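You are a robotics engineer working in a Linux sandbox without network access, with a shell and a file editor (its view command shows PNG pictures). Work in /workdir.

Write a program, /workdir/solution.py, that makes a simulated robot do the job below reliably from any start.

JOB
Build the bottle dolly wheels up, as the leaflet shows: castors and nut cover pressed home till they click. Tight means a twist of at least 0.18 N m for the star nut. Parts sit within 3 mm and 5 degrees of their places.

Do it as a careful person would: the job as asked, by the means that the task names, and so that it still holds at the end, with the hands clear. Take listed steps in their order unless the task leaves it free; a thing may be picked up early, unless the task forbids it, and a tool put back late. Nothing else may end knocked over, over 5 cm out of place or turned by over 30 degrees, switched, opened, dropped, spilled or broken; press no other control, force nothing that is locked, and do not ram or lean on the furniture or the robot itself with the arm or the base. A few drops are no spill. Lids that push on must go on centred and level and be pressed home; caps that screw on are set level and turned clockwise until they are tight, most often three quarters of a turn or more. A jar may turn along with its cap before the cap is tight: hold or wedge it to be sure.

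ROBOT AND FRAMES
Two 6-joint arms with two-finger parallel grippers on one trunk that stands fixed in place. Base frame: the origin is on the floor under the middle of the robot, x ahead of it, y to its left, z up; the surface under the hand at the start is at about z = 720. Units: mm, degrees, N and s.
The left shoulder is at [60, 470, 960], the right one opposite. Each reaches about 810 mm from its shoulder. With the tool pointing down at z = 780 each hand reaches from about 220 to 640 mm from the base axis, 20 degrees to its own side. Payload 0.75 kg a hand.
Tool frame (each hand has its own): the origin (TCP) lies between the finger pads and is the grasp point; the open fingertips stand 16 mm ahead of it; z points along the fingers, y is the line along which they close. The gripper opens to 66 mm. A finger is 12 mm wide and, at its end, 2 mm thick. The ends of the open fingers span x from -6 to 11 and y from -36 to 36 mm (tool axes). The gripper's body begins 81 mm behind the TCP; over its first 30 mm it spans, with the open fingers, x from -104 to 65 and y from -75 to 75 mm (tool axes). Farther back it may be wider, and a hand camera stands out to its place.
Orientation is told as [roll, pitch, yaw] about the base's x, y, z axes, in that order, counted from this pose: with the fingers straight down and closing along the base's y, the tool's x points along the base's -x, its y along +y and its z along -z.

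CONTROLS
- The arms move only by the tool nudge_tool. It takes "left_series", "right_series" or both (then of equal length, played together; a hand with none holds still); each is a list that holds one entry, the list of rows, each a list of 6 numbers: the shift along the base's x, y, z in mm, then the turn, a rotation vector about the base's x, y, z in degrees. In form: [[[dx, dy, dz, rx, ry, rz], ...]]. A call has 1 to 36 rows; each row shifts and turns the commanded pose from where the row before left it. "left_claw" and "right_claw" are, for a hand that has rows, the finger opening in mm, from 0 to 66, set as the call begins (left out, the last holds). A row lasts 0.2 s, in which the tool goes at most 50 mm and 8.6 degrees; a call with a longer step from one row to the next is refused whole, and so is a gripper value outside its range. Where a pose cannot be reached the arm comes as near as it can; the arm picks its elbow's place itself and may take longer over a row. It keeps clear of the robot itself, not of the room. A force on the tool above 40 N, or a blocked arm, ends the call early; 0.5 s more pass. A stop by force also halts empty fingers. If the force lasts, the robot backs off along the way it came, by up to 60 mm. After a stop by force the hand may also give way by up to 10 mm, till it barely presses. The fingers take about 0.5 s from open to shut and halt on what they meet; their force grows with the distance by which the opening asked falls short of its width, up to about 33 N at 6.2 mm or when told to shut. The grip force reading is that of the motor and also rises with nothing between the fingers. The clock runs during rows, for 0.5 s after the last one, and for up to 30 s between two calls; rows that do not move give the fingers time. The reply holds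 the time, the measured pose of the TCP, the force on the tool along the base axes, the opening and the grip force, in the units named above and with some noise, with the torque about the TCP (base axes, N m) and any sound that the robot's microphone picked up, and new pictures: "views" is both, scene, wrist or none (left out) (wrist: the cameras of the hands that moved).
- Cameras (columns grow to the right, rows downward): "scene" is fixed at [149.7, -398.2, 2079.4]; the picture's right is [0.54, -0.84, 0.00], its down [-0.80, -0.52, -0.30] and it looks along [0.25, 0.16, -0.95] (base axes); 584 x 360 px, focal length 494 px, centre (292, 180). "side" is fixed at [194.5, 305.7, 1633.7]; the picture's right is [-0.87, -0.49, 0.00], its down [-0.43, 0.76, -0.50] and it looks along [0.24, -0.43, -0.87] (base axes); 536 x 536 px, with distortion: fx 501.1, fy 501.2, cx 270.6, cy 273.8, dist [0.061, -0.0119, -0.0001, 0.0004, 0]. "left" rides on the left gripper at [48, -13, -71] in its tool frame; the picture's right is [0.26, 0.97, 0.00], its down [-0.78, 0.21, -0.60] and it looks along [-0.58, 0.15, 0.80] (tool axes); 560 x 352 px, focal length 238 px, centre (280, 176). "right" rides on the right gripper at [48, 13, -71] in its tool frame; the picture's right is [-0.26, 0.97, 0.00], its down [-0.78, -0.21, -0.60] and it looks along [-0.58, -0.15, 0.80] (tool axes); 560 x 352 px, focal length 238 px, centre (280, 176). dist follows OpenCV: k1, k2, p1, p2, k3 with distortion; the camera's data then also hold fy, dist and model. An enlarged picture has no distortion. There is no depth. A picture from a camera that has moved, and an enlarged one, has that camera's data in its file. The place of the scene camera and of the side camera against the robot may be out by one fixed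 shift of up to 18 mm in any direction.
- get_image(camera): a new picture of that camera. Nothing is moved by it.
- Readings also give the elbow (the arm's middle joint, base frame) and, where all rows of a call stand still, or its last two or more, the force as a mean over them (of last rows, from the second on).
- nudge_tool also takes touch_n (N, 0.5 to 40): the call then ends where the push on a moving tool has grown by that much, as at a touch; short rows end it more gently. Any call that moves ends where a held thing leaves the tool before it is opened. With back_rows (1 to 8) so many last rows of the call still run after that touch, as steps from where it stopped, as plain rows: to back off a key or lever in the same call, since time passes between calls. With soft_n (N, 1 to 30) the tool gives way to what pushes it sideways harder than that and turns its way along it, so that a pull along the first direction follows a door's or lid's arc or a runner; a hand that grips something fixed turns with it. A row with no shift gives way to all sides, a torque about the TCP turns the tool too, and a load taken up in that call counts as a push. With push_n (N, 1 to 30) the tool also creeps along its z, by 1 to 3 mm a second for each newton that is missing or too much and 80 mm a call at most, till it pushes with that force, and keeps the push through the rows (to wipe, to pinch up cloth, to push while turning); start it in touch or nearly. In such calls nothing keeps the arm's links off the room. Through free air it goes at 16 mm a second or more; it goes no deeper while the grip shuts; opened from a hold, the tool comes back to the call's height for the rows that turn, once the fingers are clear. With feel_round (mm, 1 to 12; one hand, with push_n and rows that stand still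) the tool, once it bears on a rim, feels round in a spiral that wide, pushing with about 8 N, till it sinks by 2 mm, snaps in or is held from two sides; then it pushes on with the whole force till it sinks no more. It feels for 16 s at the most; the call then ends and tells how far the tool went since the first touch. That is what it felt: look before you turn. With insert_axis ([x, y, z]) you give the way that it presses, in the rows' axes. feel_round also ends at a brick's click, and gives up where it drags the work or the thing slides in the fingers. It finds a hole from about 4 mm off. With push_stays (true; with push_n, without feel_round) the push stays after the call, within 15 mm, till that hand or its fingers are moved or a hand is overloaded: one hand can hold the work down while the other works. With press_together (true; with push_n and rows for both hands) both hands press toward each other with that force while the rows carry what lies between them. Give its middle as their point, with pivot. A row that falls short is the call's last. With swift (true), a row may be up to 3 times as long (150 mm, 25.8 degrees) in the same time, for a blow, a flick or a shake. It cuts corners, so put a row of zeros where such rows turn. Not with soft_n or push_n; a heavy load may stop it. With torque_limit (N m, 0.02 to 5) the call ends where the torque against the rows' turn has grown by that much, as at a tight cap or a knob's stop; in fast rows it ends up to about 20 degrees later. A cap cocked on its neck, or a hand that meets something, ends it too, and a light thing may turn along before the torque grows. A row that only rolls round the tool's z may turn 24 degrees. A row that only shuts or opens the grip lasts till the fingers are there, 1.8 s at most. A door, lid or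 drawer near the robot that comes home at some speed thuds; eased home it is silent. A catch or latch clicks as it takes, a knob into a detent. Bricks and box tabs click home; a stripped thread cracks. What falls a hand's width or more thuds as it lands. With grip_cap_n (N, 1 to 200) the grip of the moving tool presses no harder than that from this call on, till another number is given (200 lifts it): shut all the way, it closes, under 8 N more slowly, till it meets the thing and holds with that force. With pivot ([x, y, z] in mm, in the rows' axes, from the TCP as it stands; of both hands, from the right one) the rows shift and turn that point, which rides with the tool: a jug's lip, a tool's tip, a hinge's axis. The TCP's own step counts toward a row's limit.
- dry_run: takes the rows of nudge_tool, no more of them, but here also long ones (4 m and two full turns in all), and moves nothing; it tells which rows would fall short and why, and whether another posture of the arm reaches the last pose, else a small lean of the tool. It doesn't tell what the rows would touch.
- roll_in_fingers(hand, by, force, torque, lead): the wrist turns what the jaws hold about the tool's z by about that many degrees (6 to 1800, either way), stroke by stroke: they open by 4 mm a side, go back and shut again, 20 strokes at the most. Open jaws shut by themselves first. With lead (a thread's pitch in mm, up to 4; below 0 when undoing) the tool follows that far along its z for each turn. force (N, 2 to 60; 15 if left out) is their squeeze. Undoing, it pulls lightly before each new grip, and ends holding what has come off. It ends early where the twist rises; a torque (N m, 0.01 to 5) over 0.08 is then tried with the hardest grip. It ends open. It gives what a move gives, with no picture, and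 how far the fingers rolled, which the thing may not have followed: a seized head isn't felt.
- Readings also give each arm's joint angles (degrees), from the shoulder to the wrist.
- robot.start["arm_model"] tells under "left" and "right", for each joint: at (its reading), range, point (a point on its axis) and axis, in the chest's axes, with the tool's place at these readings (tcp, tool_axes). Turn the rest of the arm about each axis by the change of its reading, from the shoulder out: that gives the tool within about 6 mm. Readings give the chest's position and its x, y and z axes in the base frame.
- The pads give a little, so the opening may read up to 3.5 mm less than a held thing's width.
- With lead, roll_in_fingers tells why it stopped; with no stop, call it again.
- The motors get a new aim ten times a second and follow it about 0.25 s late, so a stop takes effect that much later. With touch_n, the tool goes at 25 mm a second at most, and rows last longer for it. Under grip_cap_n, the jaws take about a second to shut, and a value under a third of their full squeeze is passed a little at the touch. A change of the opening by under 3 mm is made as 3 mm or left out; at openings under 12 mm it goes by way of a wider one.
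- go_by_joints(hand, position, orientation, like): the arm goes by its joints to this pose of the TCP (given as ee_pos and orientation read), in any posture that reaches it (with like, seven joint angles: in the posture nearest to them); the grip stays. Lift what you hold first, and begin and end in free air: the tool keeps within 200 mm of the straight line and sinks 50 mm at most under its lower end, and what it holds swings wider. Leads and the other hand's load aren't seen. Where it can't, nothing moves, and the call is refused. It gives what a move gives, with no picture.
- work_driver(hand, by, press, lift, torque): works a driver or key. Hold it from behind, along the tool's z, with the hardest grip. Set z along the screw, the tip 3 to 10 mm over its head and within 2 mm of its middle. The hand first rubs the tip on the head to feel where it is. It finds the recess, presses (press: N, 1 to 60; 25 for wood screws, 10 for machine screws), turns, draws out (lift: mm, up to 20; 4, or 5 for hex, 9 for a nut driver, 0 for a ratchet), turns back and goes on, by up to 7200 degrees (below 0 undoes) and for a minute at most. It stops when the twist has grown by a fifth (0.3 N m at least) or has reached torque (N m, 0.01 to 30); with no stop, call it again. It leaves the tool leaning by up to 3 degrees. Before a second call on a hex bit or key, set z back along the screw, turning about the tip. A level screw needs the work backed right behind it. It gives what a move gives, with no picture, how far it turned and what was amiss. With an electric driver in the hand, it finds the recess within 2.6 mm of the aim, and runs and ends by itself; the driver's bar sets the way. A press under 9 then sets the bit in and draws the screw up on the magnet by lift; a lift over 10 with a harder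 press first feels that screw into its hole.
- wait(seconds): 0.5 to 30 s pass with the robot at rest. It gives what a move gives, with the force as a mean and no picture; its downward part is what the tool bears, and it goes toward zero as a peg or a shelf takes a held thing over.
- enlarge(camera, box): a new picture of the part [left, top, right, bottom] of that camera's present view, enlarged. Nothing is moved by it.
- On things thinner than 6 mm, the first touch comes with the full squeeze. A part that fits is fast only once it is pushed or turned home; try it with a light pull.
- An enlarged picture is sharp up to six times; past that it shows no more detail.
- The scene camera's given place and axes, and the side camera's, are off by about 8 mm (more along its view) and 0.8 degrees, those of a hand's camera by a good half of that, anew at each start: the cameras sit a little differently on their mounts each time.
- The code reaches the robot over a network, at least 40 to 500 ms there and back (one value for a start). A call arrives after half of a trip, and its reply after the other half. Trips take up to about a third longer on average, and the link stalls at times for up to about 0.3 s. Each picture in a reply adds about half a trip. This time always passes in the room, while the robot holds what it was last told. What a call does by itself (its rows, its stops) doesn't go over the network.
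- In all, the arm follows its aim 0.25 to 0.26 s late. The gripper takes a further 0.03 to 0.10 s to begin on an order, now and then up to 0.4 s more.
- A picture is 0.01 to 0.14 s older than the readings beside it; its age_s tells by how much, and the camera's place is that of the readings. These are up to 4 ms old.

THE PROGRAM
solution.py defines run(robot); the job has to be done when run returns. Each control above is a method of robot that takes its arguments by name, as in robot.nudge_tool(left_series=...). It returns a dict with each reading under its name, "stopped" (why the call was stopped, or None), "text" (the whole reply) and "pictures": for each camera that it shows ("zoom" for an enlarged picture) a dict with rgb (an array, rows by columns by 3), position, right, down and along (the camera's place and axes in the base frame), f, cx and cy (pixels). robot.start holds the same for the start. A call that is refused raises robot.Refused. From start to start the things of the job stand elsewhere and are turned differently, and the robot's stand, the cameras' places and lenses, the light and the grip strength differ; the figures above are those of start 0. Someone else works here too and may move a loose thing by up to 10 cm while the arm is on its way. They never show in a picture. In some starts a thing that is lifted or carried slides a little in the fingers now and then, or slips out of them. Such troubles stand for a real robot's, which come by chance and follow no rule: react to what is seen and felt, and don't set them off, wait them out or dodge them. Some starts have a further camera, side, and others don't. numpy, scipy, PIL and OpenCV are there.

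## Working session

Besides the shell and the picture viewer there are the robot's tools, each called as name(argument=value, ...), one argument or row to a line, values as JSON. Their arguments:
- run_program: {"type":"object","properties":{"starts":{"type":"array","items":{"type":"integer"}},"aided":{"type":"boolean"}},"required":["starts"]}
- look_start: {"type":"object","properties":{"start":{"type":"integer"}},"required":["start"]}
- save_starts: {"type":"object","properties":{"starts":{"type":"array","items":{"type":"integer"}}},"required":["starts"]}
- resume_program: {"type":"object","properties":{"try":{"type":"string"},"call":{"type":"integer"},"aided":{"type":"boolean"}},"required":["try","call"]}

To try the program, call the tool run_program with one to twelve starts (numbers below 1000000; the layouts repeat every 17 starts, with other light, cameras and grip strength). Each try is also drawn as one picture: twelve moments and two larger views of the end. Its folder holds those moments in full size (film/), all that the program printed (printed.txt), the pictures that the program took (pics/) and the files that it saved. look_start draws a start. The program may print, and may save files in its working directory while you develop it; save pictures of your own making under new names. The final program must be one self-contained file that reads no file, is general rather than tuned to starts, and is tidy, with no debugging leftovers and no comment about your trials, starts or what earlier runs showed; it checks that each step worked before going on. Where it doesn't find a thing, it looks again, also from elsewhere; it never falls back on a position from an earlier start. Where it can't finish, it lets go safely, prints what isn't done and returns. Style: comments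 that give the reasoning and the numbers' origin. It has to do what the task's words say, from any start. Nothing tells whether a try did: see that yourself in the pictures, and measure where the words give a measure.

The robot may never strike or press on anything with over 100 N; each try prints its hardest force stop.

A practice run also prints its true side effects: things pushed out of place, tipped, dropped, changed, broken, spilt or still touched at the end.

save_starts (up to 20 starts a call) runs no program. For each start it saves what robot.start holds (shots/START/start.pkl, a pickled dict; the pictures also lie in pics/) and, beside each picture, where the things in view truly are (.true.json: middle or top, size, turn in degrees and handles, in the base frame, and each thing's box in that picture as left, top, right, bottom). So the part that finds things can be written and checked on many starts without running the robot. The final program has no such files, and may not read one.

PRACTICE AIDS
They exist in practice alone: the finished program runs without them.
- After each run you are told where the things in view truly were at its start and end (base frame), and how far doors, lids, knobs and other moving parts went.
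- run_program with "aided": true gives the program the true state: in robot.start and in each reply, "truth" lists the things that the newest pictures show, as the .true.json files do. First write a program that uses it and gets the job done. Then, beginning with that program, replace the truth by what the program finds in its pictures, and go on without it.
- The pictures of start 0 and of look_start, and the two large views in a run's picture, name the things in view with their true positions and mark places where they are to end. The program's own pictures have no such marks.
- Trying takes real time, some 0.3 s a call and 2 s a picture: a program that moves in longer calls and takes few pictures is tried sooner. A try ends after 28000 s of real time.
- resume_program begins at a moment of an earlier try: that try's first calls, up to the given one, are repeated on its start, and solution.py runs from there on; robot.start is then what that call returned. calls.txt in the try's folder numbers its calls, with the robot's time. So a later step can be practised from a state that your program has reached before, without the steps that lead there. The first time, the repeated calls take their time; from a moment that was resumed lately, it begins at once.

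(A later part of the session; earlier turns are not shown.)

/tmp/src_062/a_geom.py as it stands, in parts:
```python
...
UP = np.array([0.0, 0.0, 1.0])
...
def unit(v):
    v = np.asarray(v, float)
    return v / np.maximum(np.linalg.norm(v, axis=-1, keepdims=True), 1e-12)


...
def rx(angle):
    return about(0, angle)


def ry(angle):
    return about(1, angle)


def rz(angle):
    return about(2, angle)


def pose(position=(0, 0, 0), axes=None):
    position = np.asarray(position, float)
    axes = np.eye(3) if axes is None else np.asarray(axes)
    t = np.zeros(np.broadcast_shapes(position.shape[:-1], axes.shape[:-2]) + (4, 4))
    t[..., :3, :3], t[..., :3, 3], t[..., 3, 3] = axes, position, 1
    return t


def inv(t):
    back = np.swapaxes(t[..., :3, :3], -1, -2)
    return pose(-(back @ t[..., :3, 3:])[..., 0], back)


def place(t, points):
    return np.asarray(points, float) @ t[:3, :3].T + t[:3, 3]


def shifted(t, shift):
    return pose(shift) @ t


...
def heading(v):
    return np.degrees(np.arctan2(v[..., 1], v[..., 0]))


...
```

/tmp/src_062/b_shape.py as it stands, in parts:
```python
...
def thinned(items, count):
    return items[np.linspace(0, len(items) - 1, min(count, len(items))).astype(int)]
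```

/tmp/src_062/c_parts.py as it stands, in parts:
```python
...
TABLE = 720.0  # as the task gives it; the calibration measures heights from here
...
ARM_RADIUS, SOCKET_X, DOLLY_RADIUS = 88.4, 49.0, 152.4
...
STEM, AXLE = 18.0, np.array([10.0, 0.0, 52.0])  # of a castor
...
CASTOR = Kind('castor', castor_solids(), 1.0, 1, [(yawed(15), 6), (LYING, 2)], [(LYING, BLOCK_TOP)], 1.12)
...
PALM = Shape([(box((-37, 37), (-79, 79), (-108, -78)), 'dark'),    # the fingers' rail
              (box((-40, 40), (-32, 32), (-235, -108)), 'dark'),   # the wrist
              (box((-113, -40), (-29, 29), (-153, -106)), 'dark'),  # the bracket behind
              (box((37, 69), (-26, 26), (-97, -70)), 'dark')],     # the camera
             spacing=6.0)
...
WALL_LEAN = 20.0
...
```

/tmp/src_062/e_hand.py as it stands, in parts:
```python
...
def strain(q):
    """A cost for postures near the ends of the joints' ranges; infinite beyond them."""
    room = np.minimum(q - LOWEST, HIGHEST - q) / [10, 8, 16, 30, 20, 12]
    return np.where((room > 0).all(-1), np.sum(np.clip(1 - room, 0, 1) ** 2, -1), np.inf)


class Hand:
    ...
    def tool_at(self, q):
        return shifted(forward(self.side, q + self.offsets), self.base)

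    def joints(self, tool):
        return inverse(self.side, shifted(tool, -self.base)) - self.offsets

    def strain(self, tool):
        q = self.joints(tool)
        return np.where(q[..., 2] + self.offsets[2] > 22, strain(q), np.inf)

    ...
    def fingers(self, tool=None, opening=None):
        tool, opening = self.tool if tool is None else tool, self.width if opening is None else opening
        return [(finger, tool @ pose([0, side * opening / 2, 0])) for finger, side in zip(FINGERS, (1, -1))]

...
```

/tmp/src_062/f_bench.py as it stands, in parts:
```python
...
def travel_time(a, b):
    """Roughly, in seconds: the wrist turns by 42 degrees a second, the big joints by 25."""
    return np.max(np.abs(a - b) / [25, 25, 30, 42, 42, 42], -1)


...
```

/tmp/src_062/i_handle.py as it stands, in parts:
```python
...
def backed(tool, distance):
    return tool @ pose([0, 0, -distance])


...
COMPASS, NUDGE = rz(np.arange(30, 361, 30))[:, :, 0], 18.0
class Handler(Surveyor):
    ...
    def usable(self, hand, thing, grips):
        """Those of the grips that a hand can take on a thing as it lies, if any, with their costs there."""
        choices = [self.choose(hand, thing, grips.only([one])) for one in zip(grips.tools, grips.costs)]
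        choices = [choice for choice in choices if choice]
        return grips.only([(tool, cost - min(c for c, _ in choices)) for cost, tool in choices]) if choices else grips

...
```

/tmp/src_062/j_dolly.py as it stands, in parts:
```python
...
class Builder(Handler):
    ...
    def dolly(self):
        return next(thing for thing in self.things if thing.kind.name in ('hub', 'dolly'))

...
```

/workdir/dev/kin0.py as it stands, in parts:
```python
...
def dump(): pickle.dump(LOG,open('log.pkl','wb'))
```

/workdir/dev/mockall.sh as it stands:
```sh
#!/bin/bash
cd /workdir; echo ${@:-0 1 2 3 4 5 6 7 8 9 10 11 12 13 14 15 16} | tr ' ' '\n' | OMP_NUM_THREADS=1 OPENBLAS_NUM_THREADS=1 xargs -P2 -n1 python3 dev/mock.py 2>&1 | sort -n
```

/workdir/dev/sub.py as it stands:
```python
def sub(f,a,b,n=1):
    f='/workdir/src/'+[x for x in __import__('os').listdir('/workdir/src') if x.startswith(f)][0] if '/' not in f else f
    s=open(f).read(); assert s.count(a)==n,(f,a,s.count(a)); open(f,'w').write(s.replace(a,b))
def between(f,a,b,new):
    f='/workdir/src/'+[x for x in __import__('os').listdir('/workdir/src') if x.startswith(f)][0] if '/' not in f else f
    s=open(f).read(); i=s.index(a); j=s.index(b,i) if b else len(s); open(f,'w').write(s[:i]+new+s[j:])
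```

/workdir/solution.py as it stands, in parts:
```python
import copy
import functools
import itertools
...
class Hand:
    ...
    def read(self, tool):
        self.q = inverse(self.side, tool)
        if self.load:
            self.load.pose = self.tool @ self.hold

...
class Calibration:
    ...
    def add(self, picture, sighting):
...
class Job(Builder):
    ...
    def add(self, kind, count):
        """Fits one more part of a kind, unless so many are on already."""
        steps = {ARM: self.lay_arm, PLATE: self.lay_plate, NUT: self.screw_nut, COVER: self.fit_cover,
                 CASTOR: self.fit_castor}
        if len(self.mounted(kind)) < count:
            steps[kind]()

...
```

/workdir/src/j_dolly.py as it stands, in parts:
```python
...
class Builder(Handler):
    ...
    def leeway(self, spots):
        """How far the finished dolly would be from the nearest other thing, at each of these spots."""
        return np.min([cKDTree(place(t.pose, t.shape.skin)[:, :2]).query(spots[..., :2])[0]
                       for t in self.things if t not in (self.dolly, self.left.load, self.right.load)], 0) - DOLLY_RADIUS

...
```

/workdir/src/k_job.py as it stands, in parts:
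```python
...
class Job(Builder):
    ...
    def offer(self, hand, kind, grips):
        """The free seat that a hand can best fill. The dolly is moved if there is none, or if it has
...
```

```bash
cd /workdir && L=""; for s in 4 5 6; do for l in $(seq 0 16); do L="$L $((s*100+l))"; done; done; nohup dev/mockall.sh $L > /tmp/mock_seeds.txt 2>&1 &
cd /workdir && cat src/g_look.py src/h_calibrate.py
```

```text
# ---------------------------------------------------------------------------------------------
# Looking for things: first with the scene camera, then closely with a hand's.
# ---------------------------------------------------------------------------------------------

# The tool's turns that are tried for a look. What lies ahead on the tool's axis shows between the
# fingertips.
VIEW_AXES = np.array([rz(yaw) @ ry(lean) @ rx(roll) @ DOWN_AXES for yaw in range(-180, 180, 15)
                      for lean in range(-48, 37, 12) for roll in range(-30, 31, 15)])
# Doubts about a pose, along and about the base's axes: of a thing that may lie anyhow, and of one
# that stands flat.
LOOSE, STANDING = np.array([10, 10, 6, 10, 10, 15.0]), np.array([10, 10, 3, 1, 1, 15.0])
# Squares (x, y, reach) that cover the table as far as the hands can get.
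FIELD = [(x, y, 135) for y in (-530, -260, 10, 280) for x in (340, 610)]
# The share of a thing's edges that must be in view to find it, to tell for sure whether it is at a
# known pose, and to follow it from there.
LEAST_SEEN, GOOD_VIEW, GLIMPSE = 0.25, 0.14, 0.008


def convincing(sighting, least_seen=LEAST_SEEN, bar=0.78):
    """Right fits bear out some 75 % of the edges, wrong ones 55 % at the most."""
    return sighting.edges + sighting.colour / 4 > bar and sighting.colour > 0.3 and sighting.seen > least_seen


class Lookout(Bench):
    def __init__(self, robot):
        super().__init__(robot)
        self.lens = dict(robot.start['pictures']['scene'])
        self.scene = camera_pose(self.lens)

    def overhead(self, points):
        """A picture from the scene camera, enlarged about these points."""
        data = enlarged(self.robot, 'scene', self.lens, self.scene, points)
        hands = [part for hand in (self.left, self.right) for part in hand.body(hand.q) + hand.fingers()]
        return Picture(data, self.scene, hands + [(ROBOT_DECK, pose())])

    def in_the_way(self, picture, centre, radius, subject=None):
        """The known things that may hide some of a ball from the camera, and the other hand."""
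        eye = picture.pose[:3, 3]
        farther = max(self.left, self.right, key=lambda hand: np.linalg.norm((hand.tool @ hand.mount)[:3, 3] - eye))
        return [(shape, where) for shape, where in [(t.shape, t.pose) for t in self.things if t is not subject]
                + farther.fingers() + farther.body(farther.q) + [(ROBOT_DECK, pose())]
                if np.linalg.norm(np.cross(place(where, shape.centre) - centre, unit(eye - centre))) < shape.radius + radius]

    def vacant(self, shape, where, subject=None):
        """Whether a shape could be there, without being in the table or in a known thing."""
        core = place(where, thinned(shape.skin - 2 * shape.skin_normals, 200))
        near = [t for t in self.things if t is not subject and t.kind not in (TRAY, RACK)
                and np.linalg.norm(t.centre - place(where, shape.centre)) < t.shape.radius + shape.radius]
        return (core[:, 2].min() > TABLE - 6
                and all(np.mean(t.shape.depth(place(inv(t.pose), core)) > 0) < 0.15 for t in near))

    def explained(self, picture, point):
        """Whether what the picture shows at a point is a known part, before or behind it."""
        eye = picture.pose[:3, 3]
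        beyond = point + 60 * unit(point - eye)
        return any(t.shape.hides(place(inv(t.pose), eye), place(inv(t.pose), [beyond]))[0]
                   for t in self.things if t.kind not in (TRAY, RACK))

    def examine(self, picture, shape, guesses, spread, subject=None, capture=4.0, free=False, least_seen=LEAST_SEEN):
        """The best fit from some guessed poses; with free, of those clear of all other things."""
        def best_of(starts, spread, best):
            for where in starts:
                view = picture.behind(self.in_the_way(picture, place(where, shape.centre), shape.radius, subject))
                sighting = fit(view, shape, where, spread, capture=capture)
                if (sighting.score > best.score and sighting.seen > least_seen
                        and (not free or self.vacant(shape, sighting.pose, subject))):
                    best = sighting
            return best

        found = best_of(guesses, spread, Sighting(pose()))
        if shape is CASTOR.shape and subject not in (self.left.load, self.right.load) and place(found.pose, AXLE)[2] > TABLE + 51:
            # Only an upright castor has its wheel so high. From above the wheel hides the fork, which
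            # alone would tell that.
            upright = [pose(place(found.pose, AXLE), rz(heading(found.pose[:3, 1]) + turn)) @ pose(-AXLE) for turn in (-90, 90)]
            upright = best_of(upright, np.minimum(spread, STANDING), Sighting(pose()))
            found = upright if upright.score > found.score - 0.02 else found
        if shape is ARM.shape and free and found.edges > 0.4:
            # Only its ends tell which way round an arm lies, and which way up.
            found = best_of([found.pose @ turned(pose(), 180 * axis, (0, 0, 16.1)) for axis in np.eye(3)], spread, found)
        return found

    def doubt(self, picture, kind, stances):
        """The scene camera is too far off to tell a thing's height, or a slight tilt."""
        loose = kind is CASTOR or any(s[2, 2] < 0.99 for s in stances)
        distant = [1, 1, 0.1, 1, 1, 1] if loose else [1, 1, 0.1, 0.05, 0.05, 1]
        return (LOOSE if loose else STANDING) * (distant if picture.pose is self.scene else 1)

    def identify(self, picture, thing, reach, stances):
        """Searches round a thing's place for it, in all these stances."""
        shape, spread, guesses = thing.shape, self.doubt(picture, thing.kind, stances), []
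        capture = [6, 6, 6, 20, 20, 20 if shape.radius < 50 else 5]  # from how far off a fit gets there
        for _, where in sweep(picture, shape, stances, thing.centre, reach, 3)[:200]:
            apart = (offset(where, guess, shape.centre) for guess in guesses)
            if (len(guesses) < 8 and all(np.linalg.norm(a / capture) > 1 for a in apart)
                    and self.vacant(shape, where, thing)):
                guesses.append(where)
        best = self.examine(picture, shape, guesses, spread, thing, free=True)
        for _ in range(3 * (spread[3] > 1)):  # a fair fit may lie beside a good one
            if 0.42 < best.edges < 0.68:
                guesses = [moved(best.pose, np.r_[0, 0, 0, turn], shape.centre)
                           for turn in np.vstack([np.eye(3), -np.eye(3)]) * 14]
                best = max(best, self.examine(picture, shape, guesses, spread, thing, free=True),
                           key=lambda s: s.score)
        return best

    def recognise(self, picture, thing, reach, rare):
        """Rare stances come last, as some have so few edges that they fit too easily."""
        best = self.identify(picture, thing, reach, thing.kind.usual)
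        if rare and thing.kind.rare and not convincing(best):
            best = max(best, self.identify(picture, thing, reach, thing.kind.rare), key=lambda s: s.score)
        return best

    def spot(self, eye, kind, square, wanted, rare=False):
        """Up to so many new things of a kind in a square (x, y, reach), in pictures from an eye.
        A wide picture only proposes places; a close picture of each decides."""
        centre, reach = np.array([*square[:2], TABLE + 20]), square[2]
        around = reach + kind.shape.radius
        picture = eye(centre + box((-around, around), (-around, around), (0,)))
        found, tried, stances = [], [], kind.usual + kind.rare * rare
        few = stances if len(stances) < 200 else stances[:24] + stances[24::5]
        for score, where in sweep(picture, kind.shape, few, centre, reach, wanted + 3):
            thing = Thing(kind, where)
            if score < 0.4 or len(found) == wanted or len(tried) == wanted + 4:
                break
            if (thing.centre[0] > 180 and all(np.linalg.norm(thing.centre - t) > 25 for t in tried)
                    and self.vacant(kind.shape, where) and not self.explained(picture, thing.centre)):
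                tried.append(thing.centre)
                sighting = self.recognise(eye(thing.surround(30)), thing, 25, rare)
                if convincing(sighting, 0.45):
                    thing.pose = sighting.pose
                    found.append(thing)
                    self.things.append(thing)
        return found

    def locate(self, hand, thing, thorough=False):
        """Corrects a thing's pose from where the hand is, and returns whether it was found. It
        is expected at its last place, but it may have turned, or someone may have moved it by up
        to 10 cm. A small share of something as big as the dolly is enough to follow it."""
        if thing is self.other(hand).load:
            return self.locate_held(hand, thing)
        kind, picture, guess = thing.kind, hand.picture(thing.surround(15)), thing.at_rest
        spread = LOOSE if thing.tilt > 5 else STANDING
        least_seen = LEAST_SEEN if thing.shape.radius < 80 else 0.08
        best = self.examine(picture, thing.shape, [guess], spread, thing, least_seen=least_seen)
        as_it_lay = [turned(guess, turn * UP, thing.centre) for turn in range(-36, 37, 6)]
        for reach, anyhow in ((20, False), (20, True), (110, True)):
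            if convincing(best, least_seen) and not (thorough and reach == 20):
                break
            picture = picture if reach == 20 else hand.picture(thing.surround(reach))
            found = (self.recognise(picture, thing, reach, thorough and reach == 20) if anyhow
                     else self.identify(picture, thing, reach, as_it_lay))
            best = max(best, found, key=lambda s: s.score)
        if convincing(best, least_seen):
            in_part = kind.name == 'dolly' and best.seen < 0.6  # it then looks alike every fifth of a turn
            thing.pose = nearest_turn(best.pose, thing.pose, 5 if in_part else kind.repeats)
        return convincing(best, least_seen)

    def locate_held(self, hand, castor):
        """Finds a castor that the other hand holds by its stem. It may have drooped and rolled
        between the pads, and their own camera sees next to nothing of it."""
        holder, stem = self.other(hand), place(castor.pose, STEM / 3 * UP)
        picture = hand.picture(np.vstack([castor.surround(15) + side * 25 * UP for side in (1, -1)]))
        for droops, rolls in ((range(-20, 21, 10), (0,)), (range(-45, 46, 15), range(-50, 51, 25))):
            guesses = [turned(castor.pose @ pose(axes=rz(roll)), droop * holder.tool[:3, 1], stem)
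                       for droop in droops for roll in rolls]
            sighting = self.examine(picture, castor.shape, guesses, (7, 7, 7, 5, 5, 5), castor, 6)
            if convincing(sighting):
                castor.pose, holder.hold = sighting.pose, inv(holder.tool) @ sighting.pose
                return True
        return False

    def locate_neighbours(self, hand, thing, correction):
        """Corrects the poses of what the fingers have to miss when they go for a thing. They may
        need the same correction as the thing itself did."""
        picture = hand.picture(thing.surround(70))
        for other in self.things:
            if other is not thing and other.shape.distance(place(inv(other.pose), [thing.centre]), 70) < 70:
                tray = other.kind in (TRAY, RACK)
                guesses = [other.at_rest]
                if 2 < np.linalg.norm(correction) < 20:
                    guesses.append(shifted(other.at_rest, correction))
                spread = (4, 4, 1, 0.1, 0.1, 1) if tray else (3,) * 6
                sighting = self.examine(picture, other.shape, guesses, spread, other, least_seen=0.12 if tray else LEAST_SEEN)
                if convincing(sighting) or tray and sighting.edges > 0.5:
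                    other.pose = sighting.pose
                if tray:  # its height counts only against the thing, which stands in it or beside it
                    inside = (np.abs(place(inv(other.pose), thing.centre)) < other.shape.hull.max(0))[:2].all()
                    error = place(thing.pose, thing.shape.hull)[:, 2].min() - inside * TRAY_FLOOR - other.pose[2, 3]
                    other.pose = shifted(other.pose, (abs(error) < 7) * error * UP)

    def inspect(self, hand, thing, thorough=False):
        """Goes to look at a thing, if need be from two sides, and returns whether it was found."""
        first, before = None, thing.centre
        for _ in range(2):
            self.view(hand, thing.centre, 60 + 0.7 * thing.shape.radius, first)
            if self.locate(hand, thing, thorough):
                self.locate_neighbours(hand, thing, (thing.centre - before) * [1, 1, 0])
                return True
            first = hand.q
        return False

    def nearer_hand(self, point):
        return self.left if point[1] > 0 and self.left.calibrated else self.right

    def search(self, kind, wanted, likely):
        """Looks for things of a kind till so many are known: in the likely squares and then all
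        over the table, with the scene camera and then with the hands' cameras."""
        everywhere = sorted(FIELD, key=lambda square: np.hypot(*np.subtract(square[:2], likely[0][:2])))
        for squares, by_hand in itertools.product((likely, everywhere), (False, True)):
            for square in squares:
                missing = wanted - len(self.all(kind))
                if missing <= 0:
                    return
                hand = self.nearer_hand(square)
                if by_hand:
                    self.park(self.other(hand))
                    try:
                        self.view(hand, np.array([*square[:2], TABLE]), 300)
                    except Setback:
                        continue
                else:
                    self.park(self.left, self.right)
                self.spot(hand.picture if by_hand else self.overhead, kind, square, missing, by_hand or squares is everywhere)
        if len(self.all(kind)) < wanted:
            raise Setback(f'a {kind.name} is nowhere in sight')

    def viewpoints(self, hand, point, back):
        """Postures for a look at a point from about back mm ahead of the fingers, the best first:
        steep, unstrained, near at hand, and with nothing in the line of sight."""
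        backs = np.repeat([back, 1.5 * back, 2.2 * back], len(VIEW_AXES))
        axes = np.tile(VIEW_AXES, (3, 1, 1))
        # The free view spans 30 degrees, from along the tool's axis to the fingertips.
        aside = hand.mount[0, 3] - np.tan(np.radians(15)) * (backs - hand.mount[2, 3])
        tools = pose(point - backs[:, None] * axes[:, :, 2] - aside[:, None] * axes[:, :, 0], axes)
        postures, eyes = hand.joints(tools), (tools @ hand.mount)[:, :3, 3]
        costs = (hand.strain(tools) + (angle_between(eyes - point, UP) / 25) ** 2
                 + 0.4 * travel_time(postures, hand.q) + 3 * (backs / back - 1))
        for k in cheapest(costs, 300):
            if self.room(hand, postures[k], 66) >= ROOM:
                yield postures[k]

    def view(self, hand, point, back, unlike=None):
        """Takes a hand where it sees a point, from another side than from the posture unlike."""
        for q in self.viewpoints(hand, point, back):
            if unlike is None or angle_between(*((hand.tool_at(p) @ hand.mount)[:3, 3] - point for p in (q, unlike))) > 20:
                return self.go(hand, q, 2, None if hand.load else 66)
        raise Setback(f'the {hand.side} hand cannot get a view')


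# ---------------------------------------------------------------------------------------------
# Calibration. The joints read up to 4 degrees wrong, each by a constant amount, and the cameras
# sit a few mm off. Both follow from looking at the hub from several postures.
# ---------------------------------------------------------------------------------------------

class Calibration:
    """Unknown are six joint offsets, the camera's shift and turn on its mount, and the hub's
    x, y, z and yaw."""

    DOUBT = np.array([2.5] * 6 + [5] * 3 + [0.5] * 3 + [200, 200, 2.5, 60])
    NOISE = np.repeat([0.3, 0.1], 3)  # what this model leaves unexplained in a sighting

    def __init__(self, hand, hub):
        self.hand = hand
        self.prior = np.r_[np.zeros(12), hub[:2, 3], TABLE, heading(hub[:3, 0])]
        self.guess, self.covariance = self.prior, np.diag(self.DOUBT ** 2)
        self.cameras, self.seen, self.weights, self.tints, self.misfit = [], [], [], [], 0.0

    @property
    def hub(self):
        return pose(self.guess[12:15], rz(self.guess[15]))

    def mount(self, guess):
        return self.hand.given_mount @ pose(guess[6:9], rot(guess[9:12]))

    def misses(self, guess, reads, seen):
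        hubs = forward(self.hand.side, reads + guess[:6]) @ self.mount(guess) @ seen
        return np.c_[(hubs[:, :3, :3] - np.eye(3)) @ HUB.shape.centre + hubs[:, :3, 3] - guess[12:15],
                     rotvec(hubs[:, :3, :3] @ rz(-guess[15]))]

    def add(self, picture, sighting):
        self.cameras.append(forward(self.hand.side, self.hand.q) @ self.hand.given_mount)
        self.tints.append(picture.tint(HUB.shape, sighting.pose))
        self.seen.append(inv(picture.pose) @ HUB.nearest_twin(sighting.pose, self.hub))
        covariance = np.linalg.inv(sighting.information) + np.diag(self.NOISE ** 2)
        self.weights.append(np.linalg.cholesky(np.linalg.inv(covariance)).T)
        reads = inverse(self.hand.side, np.array(self.cameras) @ inv(self.hand.given_mount))
        seen, weights = np.array(self.seen), np.array(self.weights)
        result = least_squares(lambda guess: np.r_[(weights @ self.misses(guess, reads, seen)[..., None]).ravel(),
                                                   (guess - self.prior) / self.DOUBT], self.guess)
        self.guess, self.covariance = result.x, np.linalg.inv(result.jac.T @ result.jac)
        self.misfit = np.sqrt(np.mean(result.fun ** 2))
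        self.hand.offsets, self.hand.mount = self.guess[:6].copy(), self.mount(self.guess)

    def telling_postures(self):
        """Postures that look at the hub, in the order of how much they would tell for their time."""
        axes = np.tile(VIEW_AXES, (3, 1, 1))
        backs = np.repeat([105, 150, 210], len(VIEW_AXES))
        tools = pose(place(self.hub, HUB.shape.centre) - backs[:, None] * axes[:, :, 2], axes)
        # The first looks keep higher, as the hand may yet be 40 mm lower than it reads.
        lowest = TABLE + (150 if len(self.seen) < 3 else 118)
        tools = tools[(self.hand.strain(tools) < 0.5) & (tools[:, 2, 3] > lowest)]
        reads, seen = self.hand.joints(tools), inv(tools @ self.hand.mount) @ self.hub
        slopes = np.stack([self.misses(self.guess + 0.01 * step, reads, seen) for step in np.eye(16)], -1)
        slopes = (slopes - self.misses(self.guess, reads, seen)[..., None]) / 0.01 / (2 * self.NOISE[:, None])
        gain = np.linalg.slogdet(np.eye(6) + slopes @ self.covariance @ np.swapaxes(slopes, 1, 2))[1]
        slant = angle_between((tools @ self.hand.mount)[:, :3, 3] - self.hub[:3, 3], UP)
        cost = 0.25 * travel_time(reads, self.hand.q) + (np.maximum(slant - 25, 0) / 15) ** 2 + 2 * strain(reads)
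        return reads[np.argsort(cost - gain)]


class Surveyor(Lookout):
    def spot_hub(self):
        """The hub's pose as the scene camera sees it, with the hands out of its way."""
        self.park(self.left, self.right)
        squares = [(*hub.centre[:2], 20) for hub in self.all(HUB)] + [(430, -40, 240), (430, -40, 400)]
        self.things = [thing for thing in self.things if thing.kind is not HUB]
        for square in squares:
            for hub in self.spot(self.overhead, HUB, square, 1):
                self.lens['white'] = self.overhead(hub.surround(5)).tint(HUB.shape, hub.pose)
                return hub.pose
        raise Setback('the hub is not in sight')

    def sight_hub(self, hand, calibration):
        hub, = self.all(HUB)
        hub.pose = calibration.hub
        for reach, slack in ((20, 0), (45, 28), (150, 42))[len(calibration.seen) < 3:]:
            picture = hand.picture(hub.surround(reach))
            guesses = [found for height in range(-slack, slack + 1, 14) for found in sweep(
                picture, HUB.shape, [shifted(s, height * UP) for s in HUB.usual], hub.centre, reach, 1)[:2]]
            guesses = [where for _, where in sorted(guesses, key=lambda found: -found[0])[:3]]
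            sighting = self.examine(picture, HUB.shape, guesses, (30, 30, 30, 8, 8, 8), hub, 6)
            if convincing(sighting):
                return calibration.add(picture, sighting)

    def calibrate(self, hand):
        """Calibrates a hand, and makes it agree with the scene camera about the hub. The first
        hand then sets the scene camera's place, and the scene camera that of the second."""
        before = self.spot_hub()
        if self.wall is None:
            self.first_x, self.wall = before[0, 3], pose([before[0, 3] + 150, -250, TABLE])
        hand.offsets, hand.base, hand.mount = np.zeros(6), np.zeros(3), hand.given_mount
        calibration, visited = Calibration(hand, before), []
        while len(calibration.seen) < 9 and len(visited) < 14 and calibration.misfit < 4:
            fresh = (q for q in calibration.telling_postures()[:400] if all(travel_time(q, v) > 0.3 for v in visited))
            goal = next((q for q in fresh if self.room(hand, q, 66) >= ROOM), None)
            if goal is None:
                break
            visited.append(goal)
            self.go(hand, goal, 3, 66)
            self.sight_hub(hand, calibration)
        after = HUB.nearest_twin(self.spot_hub(), calibration.hub)
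        if np.linalg.norm(after[:2, 3] - before[:2, 3]) > 3:
            raise Setback('the hub was moved while the hand looked at it')
        if len(calibration.seen) < 6 or calibration.misfit > 2.5:
            raise Setback(f'the looks of the {hand.side} hand at the hub do not agree')
        hand.lens['white'], hand.calibrated = np.median(calibration.tints, 0), True
        twist = wrap(heading(after[:3, 0]) - heading(calibration.hub[:3, 0]))
        hand.offsets[0] += twist
        hand.base = UP * (TABLE - calibration.hub[2, 3])
        seen = shifted(turned(calibration.hub, twist * UP, SHOULDERS[hand.side]), hand.base)
        if hand is self.right:
            self.scene = shifted(self.scene, seen[:3, 3] - after[:3, 3])
            self.all(HUB)[0].pose = seen
        else:
            hand.base += (after[:3, 3] - seen[:3, 3]) * [1, 1, 0]
```

```bash
cd /workdir && cat src/d_vision.py; cat dev/build.py
```

```text
# ---------------------------------------------------------------------------------------------
# Vision: parts are found by matching their models' edges and colours to a picture.
# ---------------------------------------------------------------------------------------------

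SUNLIGHT = np.array([1.9, 1.75, 1.6])  # red, green and blue in a patch of sun, against the shade


def ramp(value, low, high):
    return np.clip((value - low) / (high - low), 0, 1)


def camera_pose(data):
    u, _, v = np.linalg.svd(np.array([data['right'], data['down'], data['along']]).T)
    return pose(data['position'], u @ v)


def sample(image, pixels):
    pixels = pixels.astype(np.float32)
    return cv2.remap(image, pixels[..., 0], pixels[..., 1], cv2.INTER_LINEAR,
                     borderMode=cv2.BORDER_REPLICATE)


class View:
    """A camera's lens and pose, and the (shape, pose) pairs that may be in the way of what is
    looked for."""

    def __init__(self, data, camera, blockers=()):
        self.pose, self.blockers = camera, list(blockers)
        self.f, self.centre = data['f'], np.array([data['cx'], data['cy']]) - 0.5
        self.size = np.array(data['rgb'].shape[1::-1])

    def project(self, points):
        v = (points - self.pose[:3, 3]) @ self.pose[:3, :3]
        return v[..., :2] / np.maximum(v[..., 2:], 1e-3) * self.f + self.centre

    def shows(self, points):
        """Which of the points are in the frame and not hidden."""
        pixels = self.project(points)
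        free = ((pixels > 3) & (pixels < self.size - 4)).all(1)
        for shape, where in self.blockers:
            back = inv(where)
            free[free] = ~shape.hides(place(back, self.pose[:3, 3]), place(back, points[free]), 0.8)
        return free

    def scale(self, point):
        """Pixels per mm at a point."""
        return self.f / max((point - self.pose[:3, 3]) @ self.pose[:3, 2], 1)


class Picture(View):
    """A view with its undistorted image. The data's white is the colour in which this camera
    sees the grey hub, once that is known."""

    def __init__(self, data, camera, blockers=()):
        super().__init__(data, camera, blockers)
        self.rgb, self.white = data['rgb'], data.get('white')
        self.smooth = cv2.GaussianBlur(self.rgb.astype(np.float32) + 8, (0, 0), 0.8)
        # On a log scale an edge is as strong in shade as in sunlight.
        self.log = cv2.GaussianBlur(np.log(self.rgb.astype(np.float32) + 25), (0, 0), 0.8)

    def colours(self):
        return self.paints(self.smooth)

    def paints(self, rgb, lighting=1.0):
        """For each paint, how well these colours suit it. Against the hub's grey, the warmth is about
        -0.35 for blue, 0.07 for the wood, 0.24 for the trays and 0.55 for yellow."""
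        white, cast = (135, 0.15) if self.white is None else (self.white, 0)
        r, g, b = np.moveaxis(rgb / np.float32(white * lighting), -1, 0)
        warmth, gold, light = (r - b) / (r + b), (g - b) / (g + b), (r + g + b) / 3
        neutral = ramp(np.abs(warmth - 0.01) - cast, 0.15, 0.07)
        glare = 0.12 * ramp(rgb[..., 0], 225, 255)
        return {'yellow': ramp(gold + glare, 0.18, 0.28) * ramp(r, 0.45, 0.7),
                'blue': ramp(warmth, -0.06, -0.16),
                'brown': ramp(warmth, 0.12, 0.18) * ramp(gold, 0.27, 0.21),
                'wood': ramp(warmth, 0.0, 0.04) * ramp(warmth, 0.18, 0.12) * ramp(light, 0.3, 0.5),
                'dark': ramp(light, 0.9, 0.62) * ramp(np.abs(warmth), 0.22, 0.13),
                'tyre': neutral * ramp(light, 0.3, 0.5) * ramp(light, 1.5, 1.2),
                'grey': neutral * ramp(light, 0.4, 0.65)}

    def skin_pixels(self, shape, where):
        """The skin samples that show, and where."""
        index = shape.visible_skin(place(inv(where), self.pose[:3, 3]))
        index = index[self.shows(place(where, shape.skin[index]))]
        return index, self.project(place(where, shape.skin[index]))

    def tint(self, shape, where):
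        return np.median(sample(self.smooth, self.skin_pixels(shape, where)[1][None])[0], 0)

    def behind(self, blockers):
        """The same picture, knowing of more things in the way."""
        picture = copy.copy(self)
        picture.blockers = self.blockers + list(blockers)
        return picture


def offset(a, b, centre):
    """Shift and turn, about the body's point centre, that take pose b to pose a."""
    return np.r_[place(a, centre) - place(b, centre), rotvec(a[:3, :3] @ b[:3, :3].T)]


def moved(t, step, centre):
    return shifted(turned(t, step[3:], place(t, centre)), step[:3])


class Sighting:
    """A fitted pose. edges and colour are the shares of the visible edges and surface that the
    picture bears out, and weakest is that share among the edges of the worst direction. seen is the
    share of the edges that were in view, and information is the inverse covariance of the pose
    that the picture alone gives."""

    def __init__(self, where, edges=0.0, weakest=0.0, colour=0.0, seen=0.0, information=None):
        self.pose, self.edges, self.weakest, self.colour, self.seen = where, edges, weakest, colour, seen
        self.information = information

    @property
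    def score(self):
        return (2 * self.edges + self.colour) / 3


def edge_evidence(picture, shape, where, width):
    """Searches a band along each visible model edge for steps in brightness. Returns the places of
    the steps (pixels), their strengths (0 to 1), how a change of pose moves each edge, each
    sample's length and direction in the picture, and the share of the edges in view."""
    index = shape.visible_edges(place(inv(where), picture.pose[:3, 3]))
    free = picture.shows(place(where, shape.points[index]))
    seen = shape.lengths[index][free].sum() / max(shape.lengths[index].sum(), 1e-9)
    index = index[free]
    if len(index) < 12:
        return None
    points = place(where, shape.points[index])
    pixels = picture.project(points)
    along = (picture.project(points + 0.1 * shape.tangents[index] @ where[:3, :3].T) - pixels) * 10
    lengths, along = np.linalg.norm(along, axis=1) * shape.lengths[index], unit(along)
    across = along[:, ::-1] * [1, -1]
    reach = int(2.5 * width + 4)
    steps = np.arange(-reach, reach + 1)
    line = pixels[:, None] + steps[:, None] * across[:, None]
    profile = sum(sample(picture.log, line + k * along[:, None]) for k in (-1.5, 0, 1.5)) / 3
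    slope = np.linalg.norm(profile[:, 2:] - profile[:, :-2], axis=2) / 2
    a, b, c = slope[:, :-2], slope[:, 1:-1], slope[:, 2:]
    peak = (b > a) & (b >= c)
    places = steps[2:-2] + peak * 0.5 * (a - c) / np.minimum(a - 2 * b + c, -1e-9)
    # 0.03 a pixel is over the grain; but the wider the band, the more grains would outvote an edge.
    strengths = peak * b ** 2 / (b ** 2 + 0.03 ** 2 * width ** 1.3)
    v = place(inv(picture.pose), points)
    pull = np.c_[across, -np.sum(across * v[:, :2], 1) / v[:, 2]] * picture.f / v[:, 2:]
    pull = pull @ picture.pose[:3, :3].T
    jacobian = np.c_[pull, np.radians(np.cross(points - place(where, shape.centre), pull))]
    return places, strengths, jacobian, lengths, heading(along), seen


def colour_match(picture, shape, where):
    """How well a shape's paints suit the picture. It may lie in the sun and the hub in shade, or the
    other way round; but a match that needs such an excuse counts for less."""
    index, pixels = picture.skin_pixels(shape, where)
    if len(index) == 0:
        return 0.0
    # A face that is seen at a slant mirrors the light, so it counts for less.
    facing = np.sum(shape.skin_normals[index] * unit(place(inv(where), picture.pose[:3, 3]) - shape.skin[index]), 1)
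    rgb, matches = sample(picture.smooth, pixels[None])[0], []
    for lighting, trust in ((1.0, 1.0), (SUNLIGHT, 0.7), (1 / SUNLIGHT, 0.7)):
        shares, weights = [0.0], [1e-3]
        for paint, suits in picture.paints(rgb, lighting).items():
            own = shape.skin_colours[index] == paint
            if own.any():
                shares.append(np.average(suits[own], weights=facing[own] ** 2))
                weights.append(own.sum() ** 0.5)  # small patches tell as much as they can
        matches.append(trust * np.average(shares, weights=weights))
    return max(matches)


def fit(picture, shape, where, spread, prior=None, capture=4.0):
    """Fits a pose to the picture's edges, from at most about capture mm off. The edges pull
    first from afar and then from ever nearer. spread is the doubt about the prior pose: six
    standard deviations along and about the base's axes, or a covariance."""
    prior = where if prior is None else prior
    spread = np.asarray(spread, float)
    stiffness = np.diag(spread ** -2) if spread.ndim == 1 else np.linalg.inv(spread)
    skin = place(where, shape.skin)
    middle = skin[np.linalg.norm(picture.project(skin) - picture.size / 2, axis=1).argmin()]
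    widest = np.clip(capture * picture.scale(middle) / 1.5, 1.5, 14)
    for width in np.geomspace(widest, 1.0, 2 + int(np.log(widest) / np.log(1.7))):
        evidence = edge_evidence(picture, shape, where, width)
        if evidence is None:
            return Sighting(where)
        places, strengths, jacobian, lengths, directions, seen = evidence
        pull_back, step = stiffness @ offset(prior, where, shape.centre), np.zeros(6)
        for _ in range(6):
            votes = strengths * np.exp(-0.5 * ((places - (jacobian @ step)[:, None]) / width) ** 2)
            total = votes.sum(1)
            # Errors along an edge go together: count one measurement for every 20 pixels.
            weights = total / (total + 0.3) * lengths / 20 / (0.7 * width) ** 2
            information = jacobian.T @ (jacobian * weights[:, None])
            targets = np.sum(votes * places, 1) / (total + 1e-9)
            step = np.linalg.solve(information + stiffness, jacobian.T @ (weights * targets) + pull_back)
        where = moved(where, step, shape.centre)
    support = (strengths * np.exp(-0.5 * ((places - (jacobian @ step)[:, None]) / 1.2) ** 2)).max(1)
    support /= shape.crispness
    bins = lengths * (np.cos(np.radians(directions - np.arange(0, 180, 30)[:, None])) ** 4 + 0.02)
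    return Sighting(where, np.average(support, weights=lengths), np.min(bins @ support / bins.sum(1)),
                    colour_match(picture, shape, where), seen, information)


def castor_from_behind(picture, guesses, spread):
    """A good guess for a castor that is seen from behind. Only a few close and parallel edges then
    tell its turn about the axle, and a plain fit catches the wrong ones. So the wheel is fitted by
    itself, and the fork's back edge is sought round it. Glare may make the fork as light as the
    ground; but it looks even from side to side, and the steel collar beyond it does not."""
    where = max((fit(picture.behind([(FORK, guess)]), WHEEL, guess, spread) for guess in guesses),
                key=lambda sighting: sighting.score).pose
    turns = pose(AXLE, ry(np.arange(-30, 30, 0.2))) @ pose(-AXLE)
    for settled in (False, True):
        where = fit(picture, CASTOR.shape, where, spread, capture=0).pose if settled else where
        lines = np.array([place(where @ turn, box((-12,), range(-10, 11), (25.4,))) for turn in turns])
        uneven = np.log(2 + np.abs(np.diff(sample(picture.smooth, picture.project(lines)), axis=1)).mean((1, 2)))
        where = where @ turns[10 + np.convolve(uneven, [1] * 10 + [0] + [-1] * 10, 'valid').argmax()]
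    return where


def plan_features(picture, centre, height, half, grain):
    """The picture as seen on a level plane at this height, in cells of grain mm: eight layers
    for edges by their direction, then one for each paint."""
    ticks = np.arange(-half, half + 1) * grain
    grid = np.stack([*np.meshgrid(ticks + centre[0], ticks + centre[1], indexing='ij'),
                     np.full((len(ticks),) * 2, height)], -1)
    pixels = picture.project(grid)
    blur = max(0.3, 0.4 * grain * picture.scale(np.r_[centre[:2], height]))
    plan = sample(cv2.GaussianBlur(picture.log, (0, 0), blur), pixels)
    gx, gy = cv2.Sobel(plan, -1, 0, 1) / 8, cv2.Sobel(plan, -1, 1, 0) / 8
    energy = np.sum(gx * gx + gy * gy, 2) + 0.04 ** 2
    c, s = np.sum(gx * gx - gy * gy, 2) / energy, np.sum(2 * gx * gy, 2) / energy
    edges = [np.maximum(c * np.cos(a) + s * np.sin(a), 0) ** 2 for a in np.arange(8) * np.pi / 4]
    edges = np.array([cv2.GaussianBlur(cv2.dilate(e.astype(np.float32), None), (0, 0), 0.8) for e in edges])
    paints = [sample(cv2.GaussianBlur(p, (0, 0), blur), pixels) for p in picture.colours.values()]
    # Print and clutter have edges in all directions, so only the excess in one direction counts.
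    layers = np.concatenate([1.5 * (edges - 0.7 * edges.mean(0)), paints]).astype(np.float32)
    coarse = grid[::4, ::4]
    free = picture.shows(coarse.reshape(-1, 3)).reshape(coarse.shape[:2])
    hidden = ~np.kron(free, np.ones((4, 4), bool))[:len(ticks), :len(ticks)]
    layers[:8, hidden], layers[8:, hidden] = 0.15, 0.3
    return layers


def template(picture, shape, where, height, grain):
    """The layers, cells (from the shape's centre) and weights at which plan_features should be
    high when the shape has this pose."""
    eye, middle = picture.pose[:3, 3], place(where, shape.centre)
    edges, skin, paints, weights = shape.sketch(place(inv(where), eye))

    def on_plane(points):
        points = place(where, points)
        return (eye + (points - eye) * (height - eye[2]) / (points[:, 2:] - eye[2]) - middle)[:, :2]

    spots = on_plane(shape.points[edges])
    ways = heading(on_plane(shape.points[edges] + 0.1 * shape.tangents[edges]) - spots) + 90
    layers = np.r_[np.round(ways / 22.5) % 8, 8 + paints].astype(int)
    cells = np.round(np.vstack([spots, on_plane(shape.skin[skin])]) / grain).astype(int)
    return layers, cells, np.r_[np.full(len(edges), 0.6 / len(edges)), 0.4 * weights].astype(np.float32)


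def sweep(picture, shape, stances, centre, reach, count):
    """Tries each stance (a pose, of which the turn and height count) at every place within
    reach of centre, and returns the count best as (score, pose)."""
    grain = np.clip(shape.radius / 22, 1.0, 2.5)
    height = np.mean([place(s, shape.centre)[2] for s in stances])
    # One template serves for a tile so small that the view's direction changes by 10 degrees.
    distance = np.linalg.norm(picture.pose[:3, 3] - [*centre[:2], height])
    tiles = int(np.ceil(reach / (0.18 * distance)))
    span = int(np.ceil(reach / tiles / grain / 2)) * 2
    rim = int(2.2 * shape.radius / grain)
    half = span + rim
    i, j = (a.ravel() for a in np.meshgrid(*[np.arange(-span, span + 1, 2 if reach > 15 else 1)] * 2))
    found = []
    for tile in itertools.product((np.arange(tiles) * 2 + 1 - tiles) * reach / tiles, repeat=2):
        middle = np.r_[np.asarray(centre[:2]) + tile, height]
        corners = middle + box((-span * grain, 0, span * grain), (-span * grain, 0, span * grain), (0,))
        if not picture.shows(corners).any():
            continue
        layers, side = plan_features(picture, middle, height, half, grain).ravel(), 2 * half + 1
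        best, which, poses = np.full(len(i), -1.0), np.zeros(len(i), int), []
        for k, stance in enumerate(stances):
            poses.append(shifted(stance, [*(middle - place(stance, shape.centre))[:2], 0]))
            kinds, cells, weights = template(picture, shape, poses[-1], height, grain)
            cells = np.clip(cells, -rim, rim) + half
            scores = layers[(i * side + j)[:, None] + ((kinds * side + cells[:, 0]) * side + cells[:, 1])] @ weights
            top = scores.argmax()
            found.append((scores[top], shifted(poses[k], [i[top] * grain, j[top] * grain, 0])))
            which[scores > best], best = k, np.maximum(best, scores)
        for _ in range(count):
            top = best.argmax()
            found.append((best[top], shifted(poses[which[top]], [i[top] * grain, j[top] * grain, 0])))
            best[np.hypot(i - i[top], j - j[top]) * grain < 14] = -1
    return sorted(found, key=lambda f: -f[0])
import sys,glob
src=''.join(open(f).read() for f in sorted(glob.glob('/workdir/src/*.py')))
for f in sys.argv[1:]: src+=open(f if '/' in f else f'/workdir/dev/{f}.py').read()
open('/workdir/solution.py','w').write(src); compile(src,'solution.py','exec'); print(src.count('\n'),'lines')
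```

```bash
cd /workdir && python3 dev/build.py && awk 'length>120{print FILENAME":"FNR": "length}' src/*.py | tr '\n' ' '; python3 - <<'E'
import ast,re
s=open('/workdir/solution.py').read(); t=ast.parse(s)
names=set()
for n in ast.walk(t):
    if isinstance(n,(ast.FunctionDef,ast.ClassDef)): names.add(n.name)
for n in t.body:
    if isinstance(n,ast.Assign):
        for x in ast.walk(n):
            if isinstance(x,ast.Name) and isinstance(x.ctx,ast.Store): names.add(x.id)
for n in ast.walk(t):
    if isinstance(n,ast.Attribute) and isinstance(n.ctx,ast.Store): names.add(n.attr)
print('\nused once:',[n for n in names if len(re.findall(r'\b'+n+r'\b',s))<2])
E
python3 dev/build.py hooks; cat /tmp/mock_seeds.txt
```

```text
2536 lines
src/g_look.py:44: 125 src/g_look.py:73: 130 src/g_look.py:76: 128 src/g_look.py:81: 121 src/g_look.py:185: 126 src/g_look.py:225: 126 src/g_look.py:247: 123 src/i_handle.py:60: 121 src/i_handle.py:72: 125 src/i_handle.py:100: 135 src/i_handle.py:234: 122 src/i_handle.py:279: 121 src/i_handle.py:314: 140 src/i_handle.py:317: 132 src/j_dolly.py:110: 121 src/j_dolly.py:121: 125 src/j_dolly.py:216: 126 src/k_job.py:60: 130 src/k_job.py:97: 122 src/k_job.py:114: 124 src/k_job.py:184: 123 src/k_job.py:374: 123 src/k_job.py:436: 121 
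used once: []
2686 lines
```

```bash
cd /workdir && head -5 dev/off.py; awk 'length>120{print FILENAME":"FNR":"; print}' src/*.py
```

```text
import os,sys,glob,json
_cwd=os.getcwd(); os.chdir('/tmp')
exec(''.join(open(f).read() for f in sorted(glob.glob('/workdir/src/*.py')))+open('/workdir/dev/hooks.py').read())
os.chdir(_cwd)
def rundir(r): return sorted(glob.glob('/workdir/runs/%s*'%r))[-1]
src/g_look.py:44:
                if np.linalg.norm(np.cross(place(where, shape.centre) - centre, unit(eye - centre))) < shape.radius + radius]
src/g_look.py:73:
        if shape is CASTOR.shape and subject not in (self.left.load, self.right.load) and place(found.pose, AXLE)[2] > TABLE + 51:
src/g_look.py:76:
            upright = [pose(place(found.pose, AXLE), rz(heading(found.pose[:3, 1]) + turn)) @ pose(-AXLE) for turn in (-90, 90)]
src/g_look.py:81:
            found = best_of([found.pose @ turned(pose(), 180 * axis, (0, 0, 16.1)) for axis in np.eye(3)], spread, found)
src/g_look.py:185:
                sighting = self.examine(picture, other.shape, guesses, spread, other, least_seen=0.12 if tray else LEAST_SEEN)
src/g_look.py:225:
                self.spot(hand.picture if by_hand else self.overhead, kind, square, missing, by_hand or squares is everywhere)
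src/g_look.py:247:
            if unlike is None or angle_between(*((hand.tool_at(p) @ hand.mount)[:3, 3] - point for p in (q, unlike))) > 20:
src/i_handle.py:60:
BY_STEM = Grips(11, 28, [(pose((0, 0, 5), rz(around) @ ry(90)) @ backed(from_above((0, 0, 0), turn, side * lean), short),
src/i_handle.py:72:
         Grips(25.8, 38, [(pose((0.8, 0, 25), rx(side * 90) @ ry(around)) @ backed(from_above((0, 0, 0), turn, lean), short),
src/i_handle.py:100:
        body = np.vstack([place(at, thinned(shape.skin, 150)) for shape, at in hand.fingers(pose(), grips.opening) + [(PALM, pose())]])
src/i_handle.py:234:
        rooms = np.array([self.gap(taker.fingers(tool, grips.opening) + taker.fingers(tool, grips.girth) + [(PALM, tool)],
src/i_handle.py:279:
        costs = hand.strain(tools) + hand.strain(shifted(tools, 40 * UP)) + 0.1 * travel_time(hand.joints(tools), hand.q)
src/i_handle.py:314:
            tips = Grips(2, 2, [(inv(start) @ backed(from_above(rear - gap * way, heading(way) + turn, lean), 16), gap / 4 + abs(lean) / 10)
src/i_handle.py:317:
            overlap = sum(np.mean(t.shape.depth(place(inv(t.pose), skin + NUDGE * way)) > 3) for t in self.things if t is not thing)
src/j_dolly.py:110:
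                       for t in self.things if t not in (self.dolly, self.left.load, self.right.load)], 0) - DOLLY_RADIUS
src/j_dolly.py:121:
        shortfalls = [22 - self.leeway(spots), right - 555, front - spots[:, 0], spots[:, 0] - max(self.first_x, front) - 15]
src/j_dolly.py:216:
            hand.check(hand.press([moved(target, np.r_[0, 0, 0, turn], seat.point) @ inv(hand.hold) for turn in turns], 6, 3))
src/k_job.py:60:
        hand = min((h for h in (self.left, self.right) if not h.load), key=lambda h: np.linalg.norm(h.tool[:3, 3] - thing.centre))
src/k_job.py:97:
        leaflet = (inv(self.wall @ pose(axes=ry(WALL_LEAN))) @ ends)[..., 0, :] @ np.c_[PALM.hull, [1] * len(PALM.hull)].T
src/k_job.py:114:
            choices = [(self.choose(hand, dolly, grips, [goal]), hand) for hand in (self.left, self.right) if not hand.load]
src/k_job.py:184:
        goals = [pose(spot, rz(np.clip(turn, -rest, rest) - turn) @ self.dolly.pose[:3, :3]) for rest in range(36, 110, 6)]
src/k_job.py:374:
        seat = self.offer(fitter, CASTOR, self.usable(hand, castor, grips) if grips is BY_EARS and not holder else BY_EARS)
src/k_job.py:436:
            targets = [pose(spot - [0, 0, (thing.shape.hull @ axes[2]).min()], axes) for spot in spots for axes in turns]
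```

```bash
cd /workdir && python3 - <<'E'
import ast,glob
exec(open('/workdir/dev/sub.py').read())
def tree(): return ast.dump(ast.parse(''.join(open(f).read() for f in sorted(glob.glob('/workdir/src/*.py')))))
before=tree()
def brk(f,a,b,indent): sub(f,a+' '+b,a+'\n'+' '*indent+b)
brk('g','unit(eye - centre)))','< shape.radius + radius]',16)
sub('g','''if shape is CASTOR.shape and subject not in (self.left.load, self.right.load) and place(found.pose, AXLE)[2] > TABLE + 51:''',
 '''if (shape is CASTOR.shape and subject not in (self.left.load, self.right.load)
                and place(found.pose, AXLE)[2] > TABLE + 51):''')
brk('g','@ pose(-AXLE)','for turn in (-90, 90)]',23)
brk('g','for axis in np.eye(3)],','spread, found)',28)
brk('g','guesses, spread, other,','least_seen=0.12 if tray',40)
brk('g','kind, square, missing,','by_hand or squares is everywhere)',26)
brk('g','(hand.tool_at(p) @ hand.mount)[:3, 3] - point','for p in (q, unlike)',49)
brk('i','pose((0, 0, 5), rz(around) @ ry(90))','@ backed(',26)
sub('i','''turn, side * lean), short),
                          (lean / 20) ** 2 + (short - 5) / 5)''','''turn, side * lean), short),
                          (lean / 20) ** 2 + (short - 5) / 5)''')
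brk('i','pose((0.8, 0, 25), rx(side * 90) @ ry(around))','@ backed(',27)
brk('i','[place(at, thinned(shape.skin, 150))','for shape, at in hand.fingers(pose()',26)
sub('i','''taker.fingers(tool, grips.girth) + [(PALM, tool)],
                                   holding, 4)''','''taker.fingers(tool, grips.girth)
                                   + [(PALM, tool)], holding, 4)''')
sub('i','''costs = hand.strain(tools) + hand.strain(shifted(tools, 40 * UP)) + 0.1 * travel_time(hand.joints(tools), hand.q)''',
 '''costs = (hand.strain(tools) + hand.strain(shifted(tools, 40 * UP))
                 + 0.1 * travel_time(hand.joints(tools), hand.q))''')
brk('i','heading(way) + turn, lean), 16),','gap / 4 + abs(lean) / 10)',33)
brk('i','skin + NUDGE * way)) > 3)','for t in self.things if t is not thing)',26)
sub('j','''        return np.min([cKDTree(place(t.pose, t.shape.skin)[:, :2]).query(spots[..., :2])[0]
                       for t in self.things if t not in (self.dolly, self.left.load, self.right.load)], 0) - DOLLY_RADIUS''',
'''        return np.min([cKDTree(place(t.pose, t.shape.skin)[:, :2]).query(spots[..., :2])[0] for t in self.things
                       if t not in (self.dolly, self.left.load, self.right.load)], 0) - DOLLY_RADIUS''')
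brk('j','front - spots[:, 0],','spots[:, 0] - max(self.first_x',22)
brk('j','seat.point) @ inv(hand.hold)','for turn in turns], 6, 3))',35)
brk('k','if not h.load),','key=lambda h:',19)
sub('k','''leaflet = (inv(self.wall @ pose(axes=ry(WALL_LEAN))) @ ends)[..., 0, :] @ np.c_[PALM.hull, [1] * len(PALM.hull)].T''',
'''leaflet = ((inv(self.wall @ pose(axes=ry(WALL_LEAN))) @ ends)[..., 0, :]
                   @ np.c_[PALM.hull, [1] * len(PALM.hull)].T)''')
brk('k','grips, [goal]), hand)','for hand in (self.left, self.right) if not hand.load]',23)
brk('k','@ self.dolly.pose[:3, :3])','for rest in range(36, 110, 6)]',17)
brk('k','seat = self.offer(fitter, CASTOR,','self.usable(hand',26)
brk('k','(thing.shape.hull @ axes[2]).min()], axes)','for spot in spots for axes in turns]',23)
print(tree()==before)
sub('a','import copy\n','''"""Builds the bottle dolly wheels up, in the leaflet's order: hub, five arms, clamp plate, star nut,
nut cover, five castors.

The parts are found by fitting models of them to the pictures. The arms are soft and read some
degrees wrong, so each is first calibrated on the hub, and each part is brought to its seat by
looks from the hand that holds it. A step counts only when it is seen, felt or heard to have
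worked: a look for the arms and the plate, the torque for the nut, the click for the cover and the
castors. Otherwise whatever was dropped or moved is found again, and the step is repeated.
"""

import copy
''')
E
awk 'length>120{print FILENAME":"FNR": "length}' src/*.py; python3 dev/build.py hooks; cat /tmp/mock_seeds.txt
```

```text
True
2717 lines
```

```bash
cd /workdir && for i in $(seq 1 56); do pgrep -f dev/mock.py >/dev/null || break; sleep 10; done; cut -c1-220 /tmp/mock_seeds.txt | grep -c . ; pgrep -fa dev/mock.py | head -3
```

```text
0
10859 xargs -P2 -n1 python3 dev/mock.py
```

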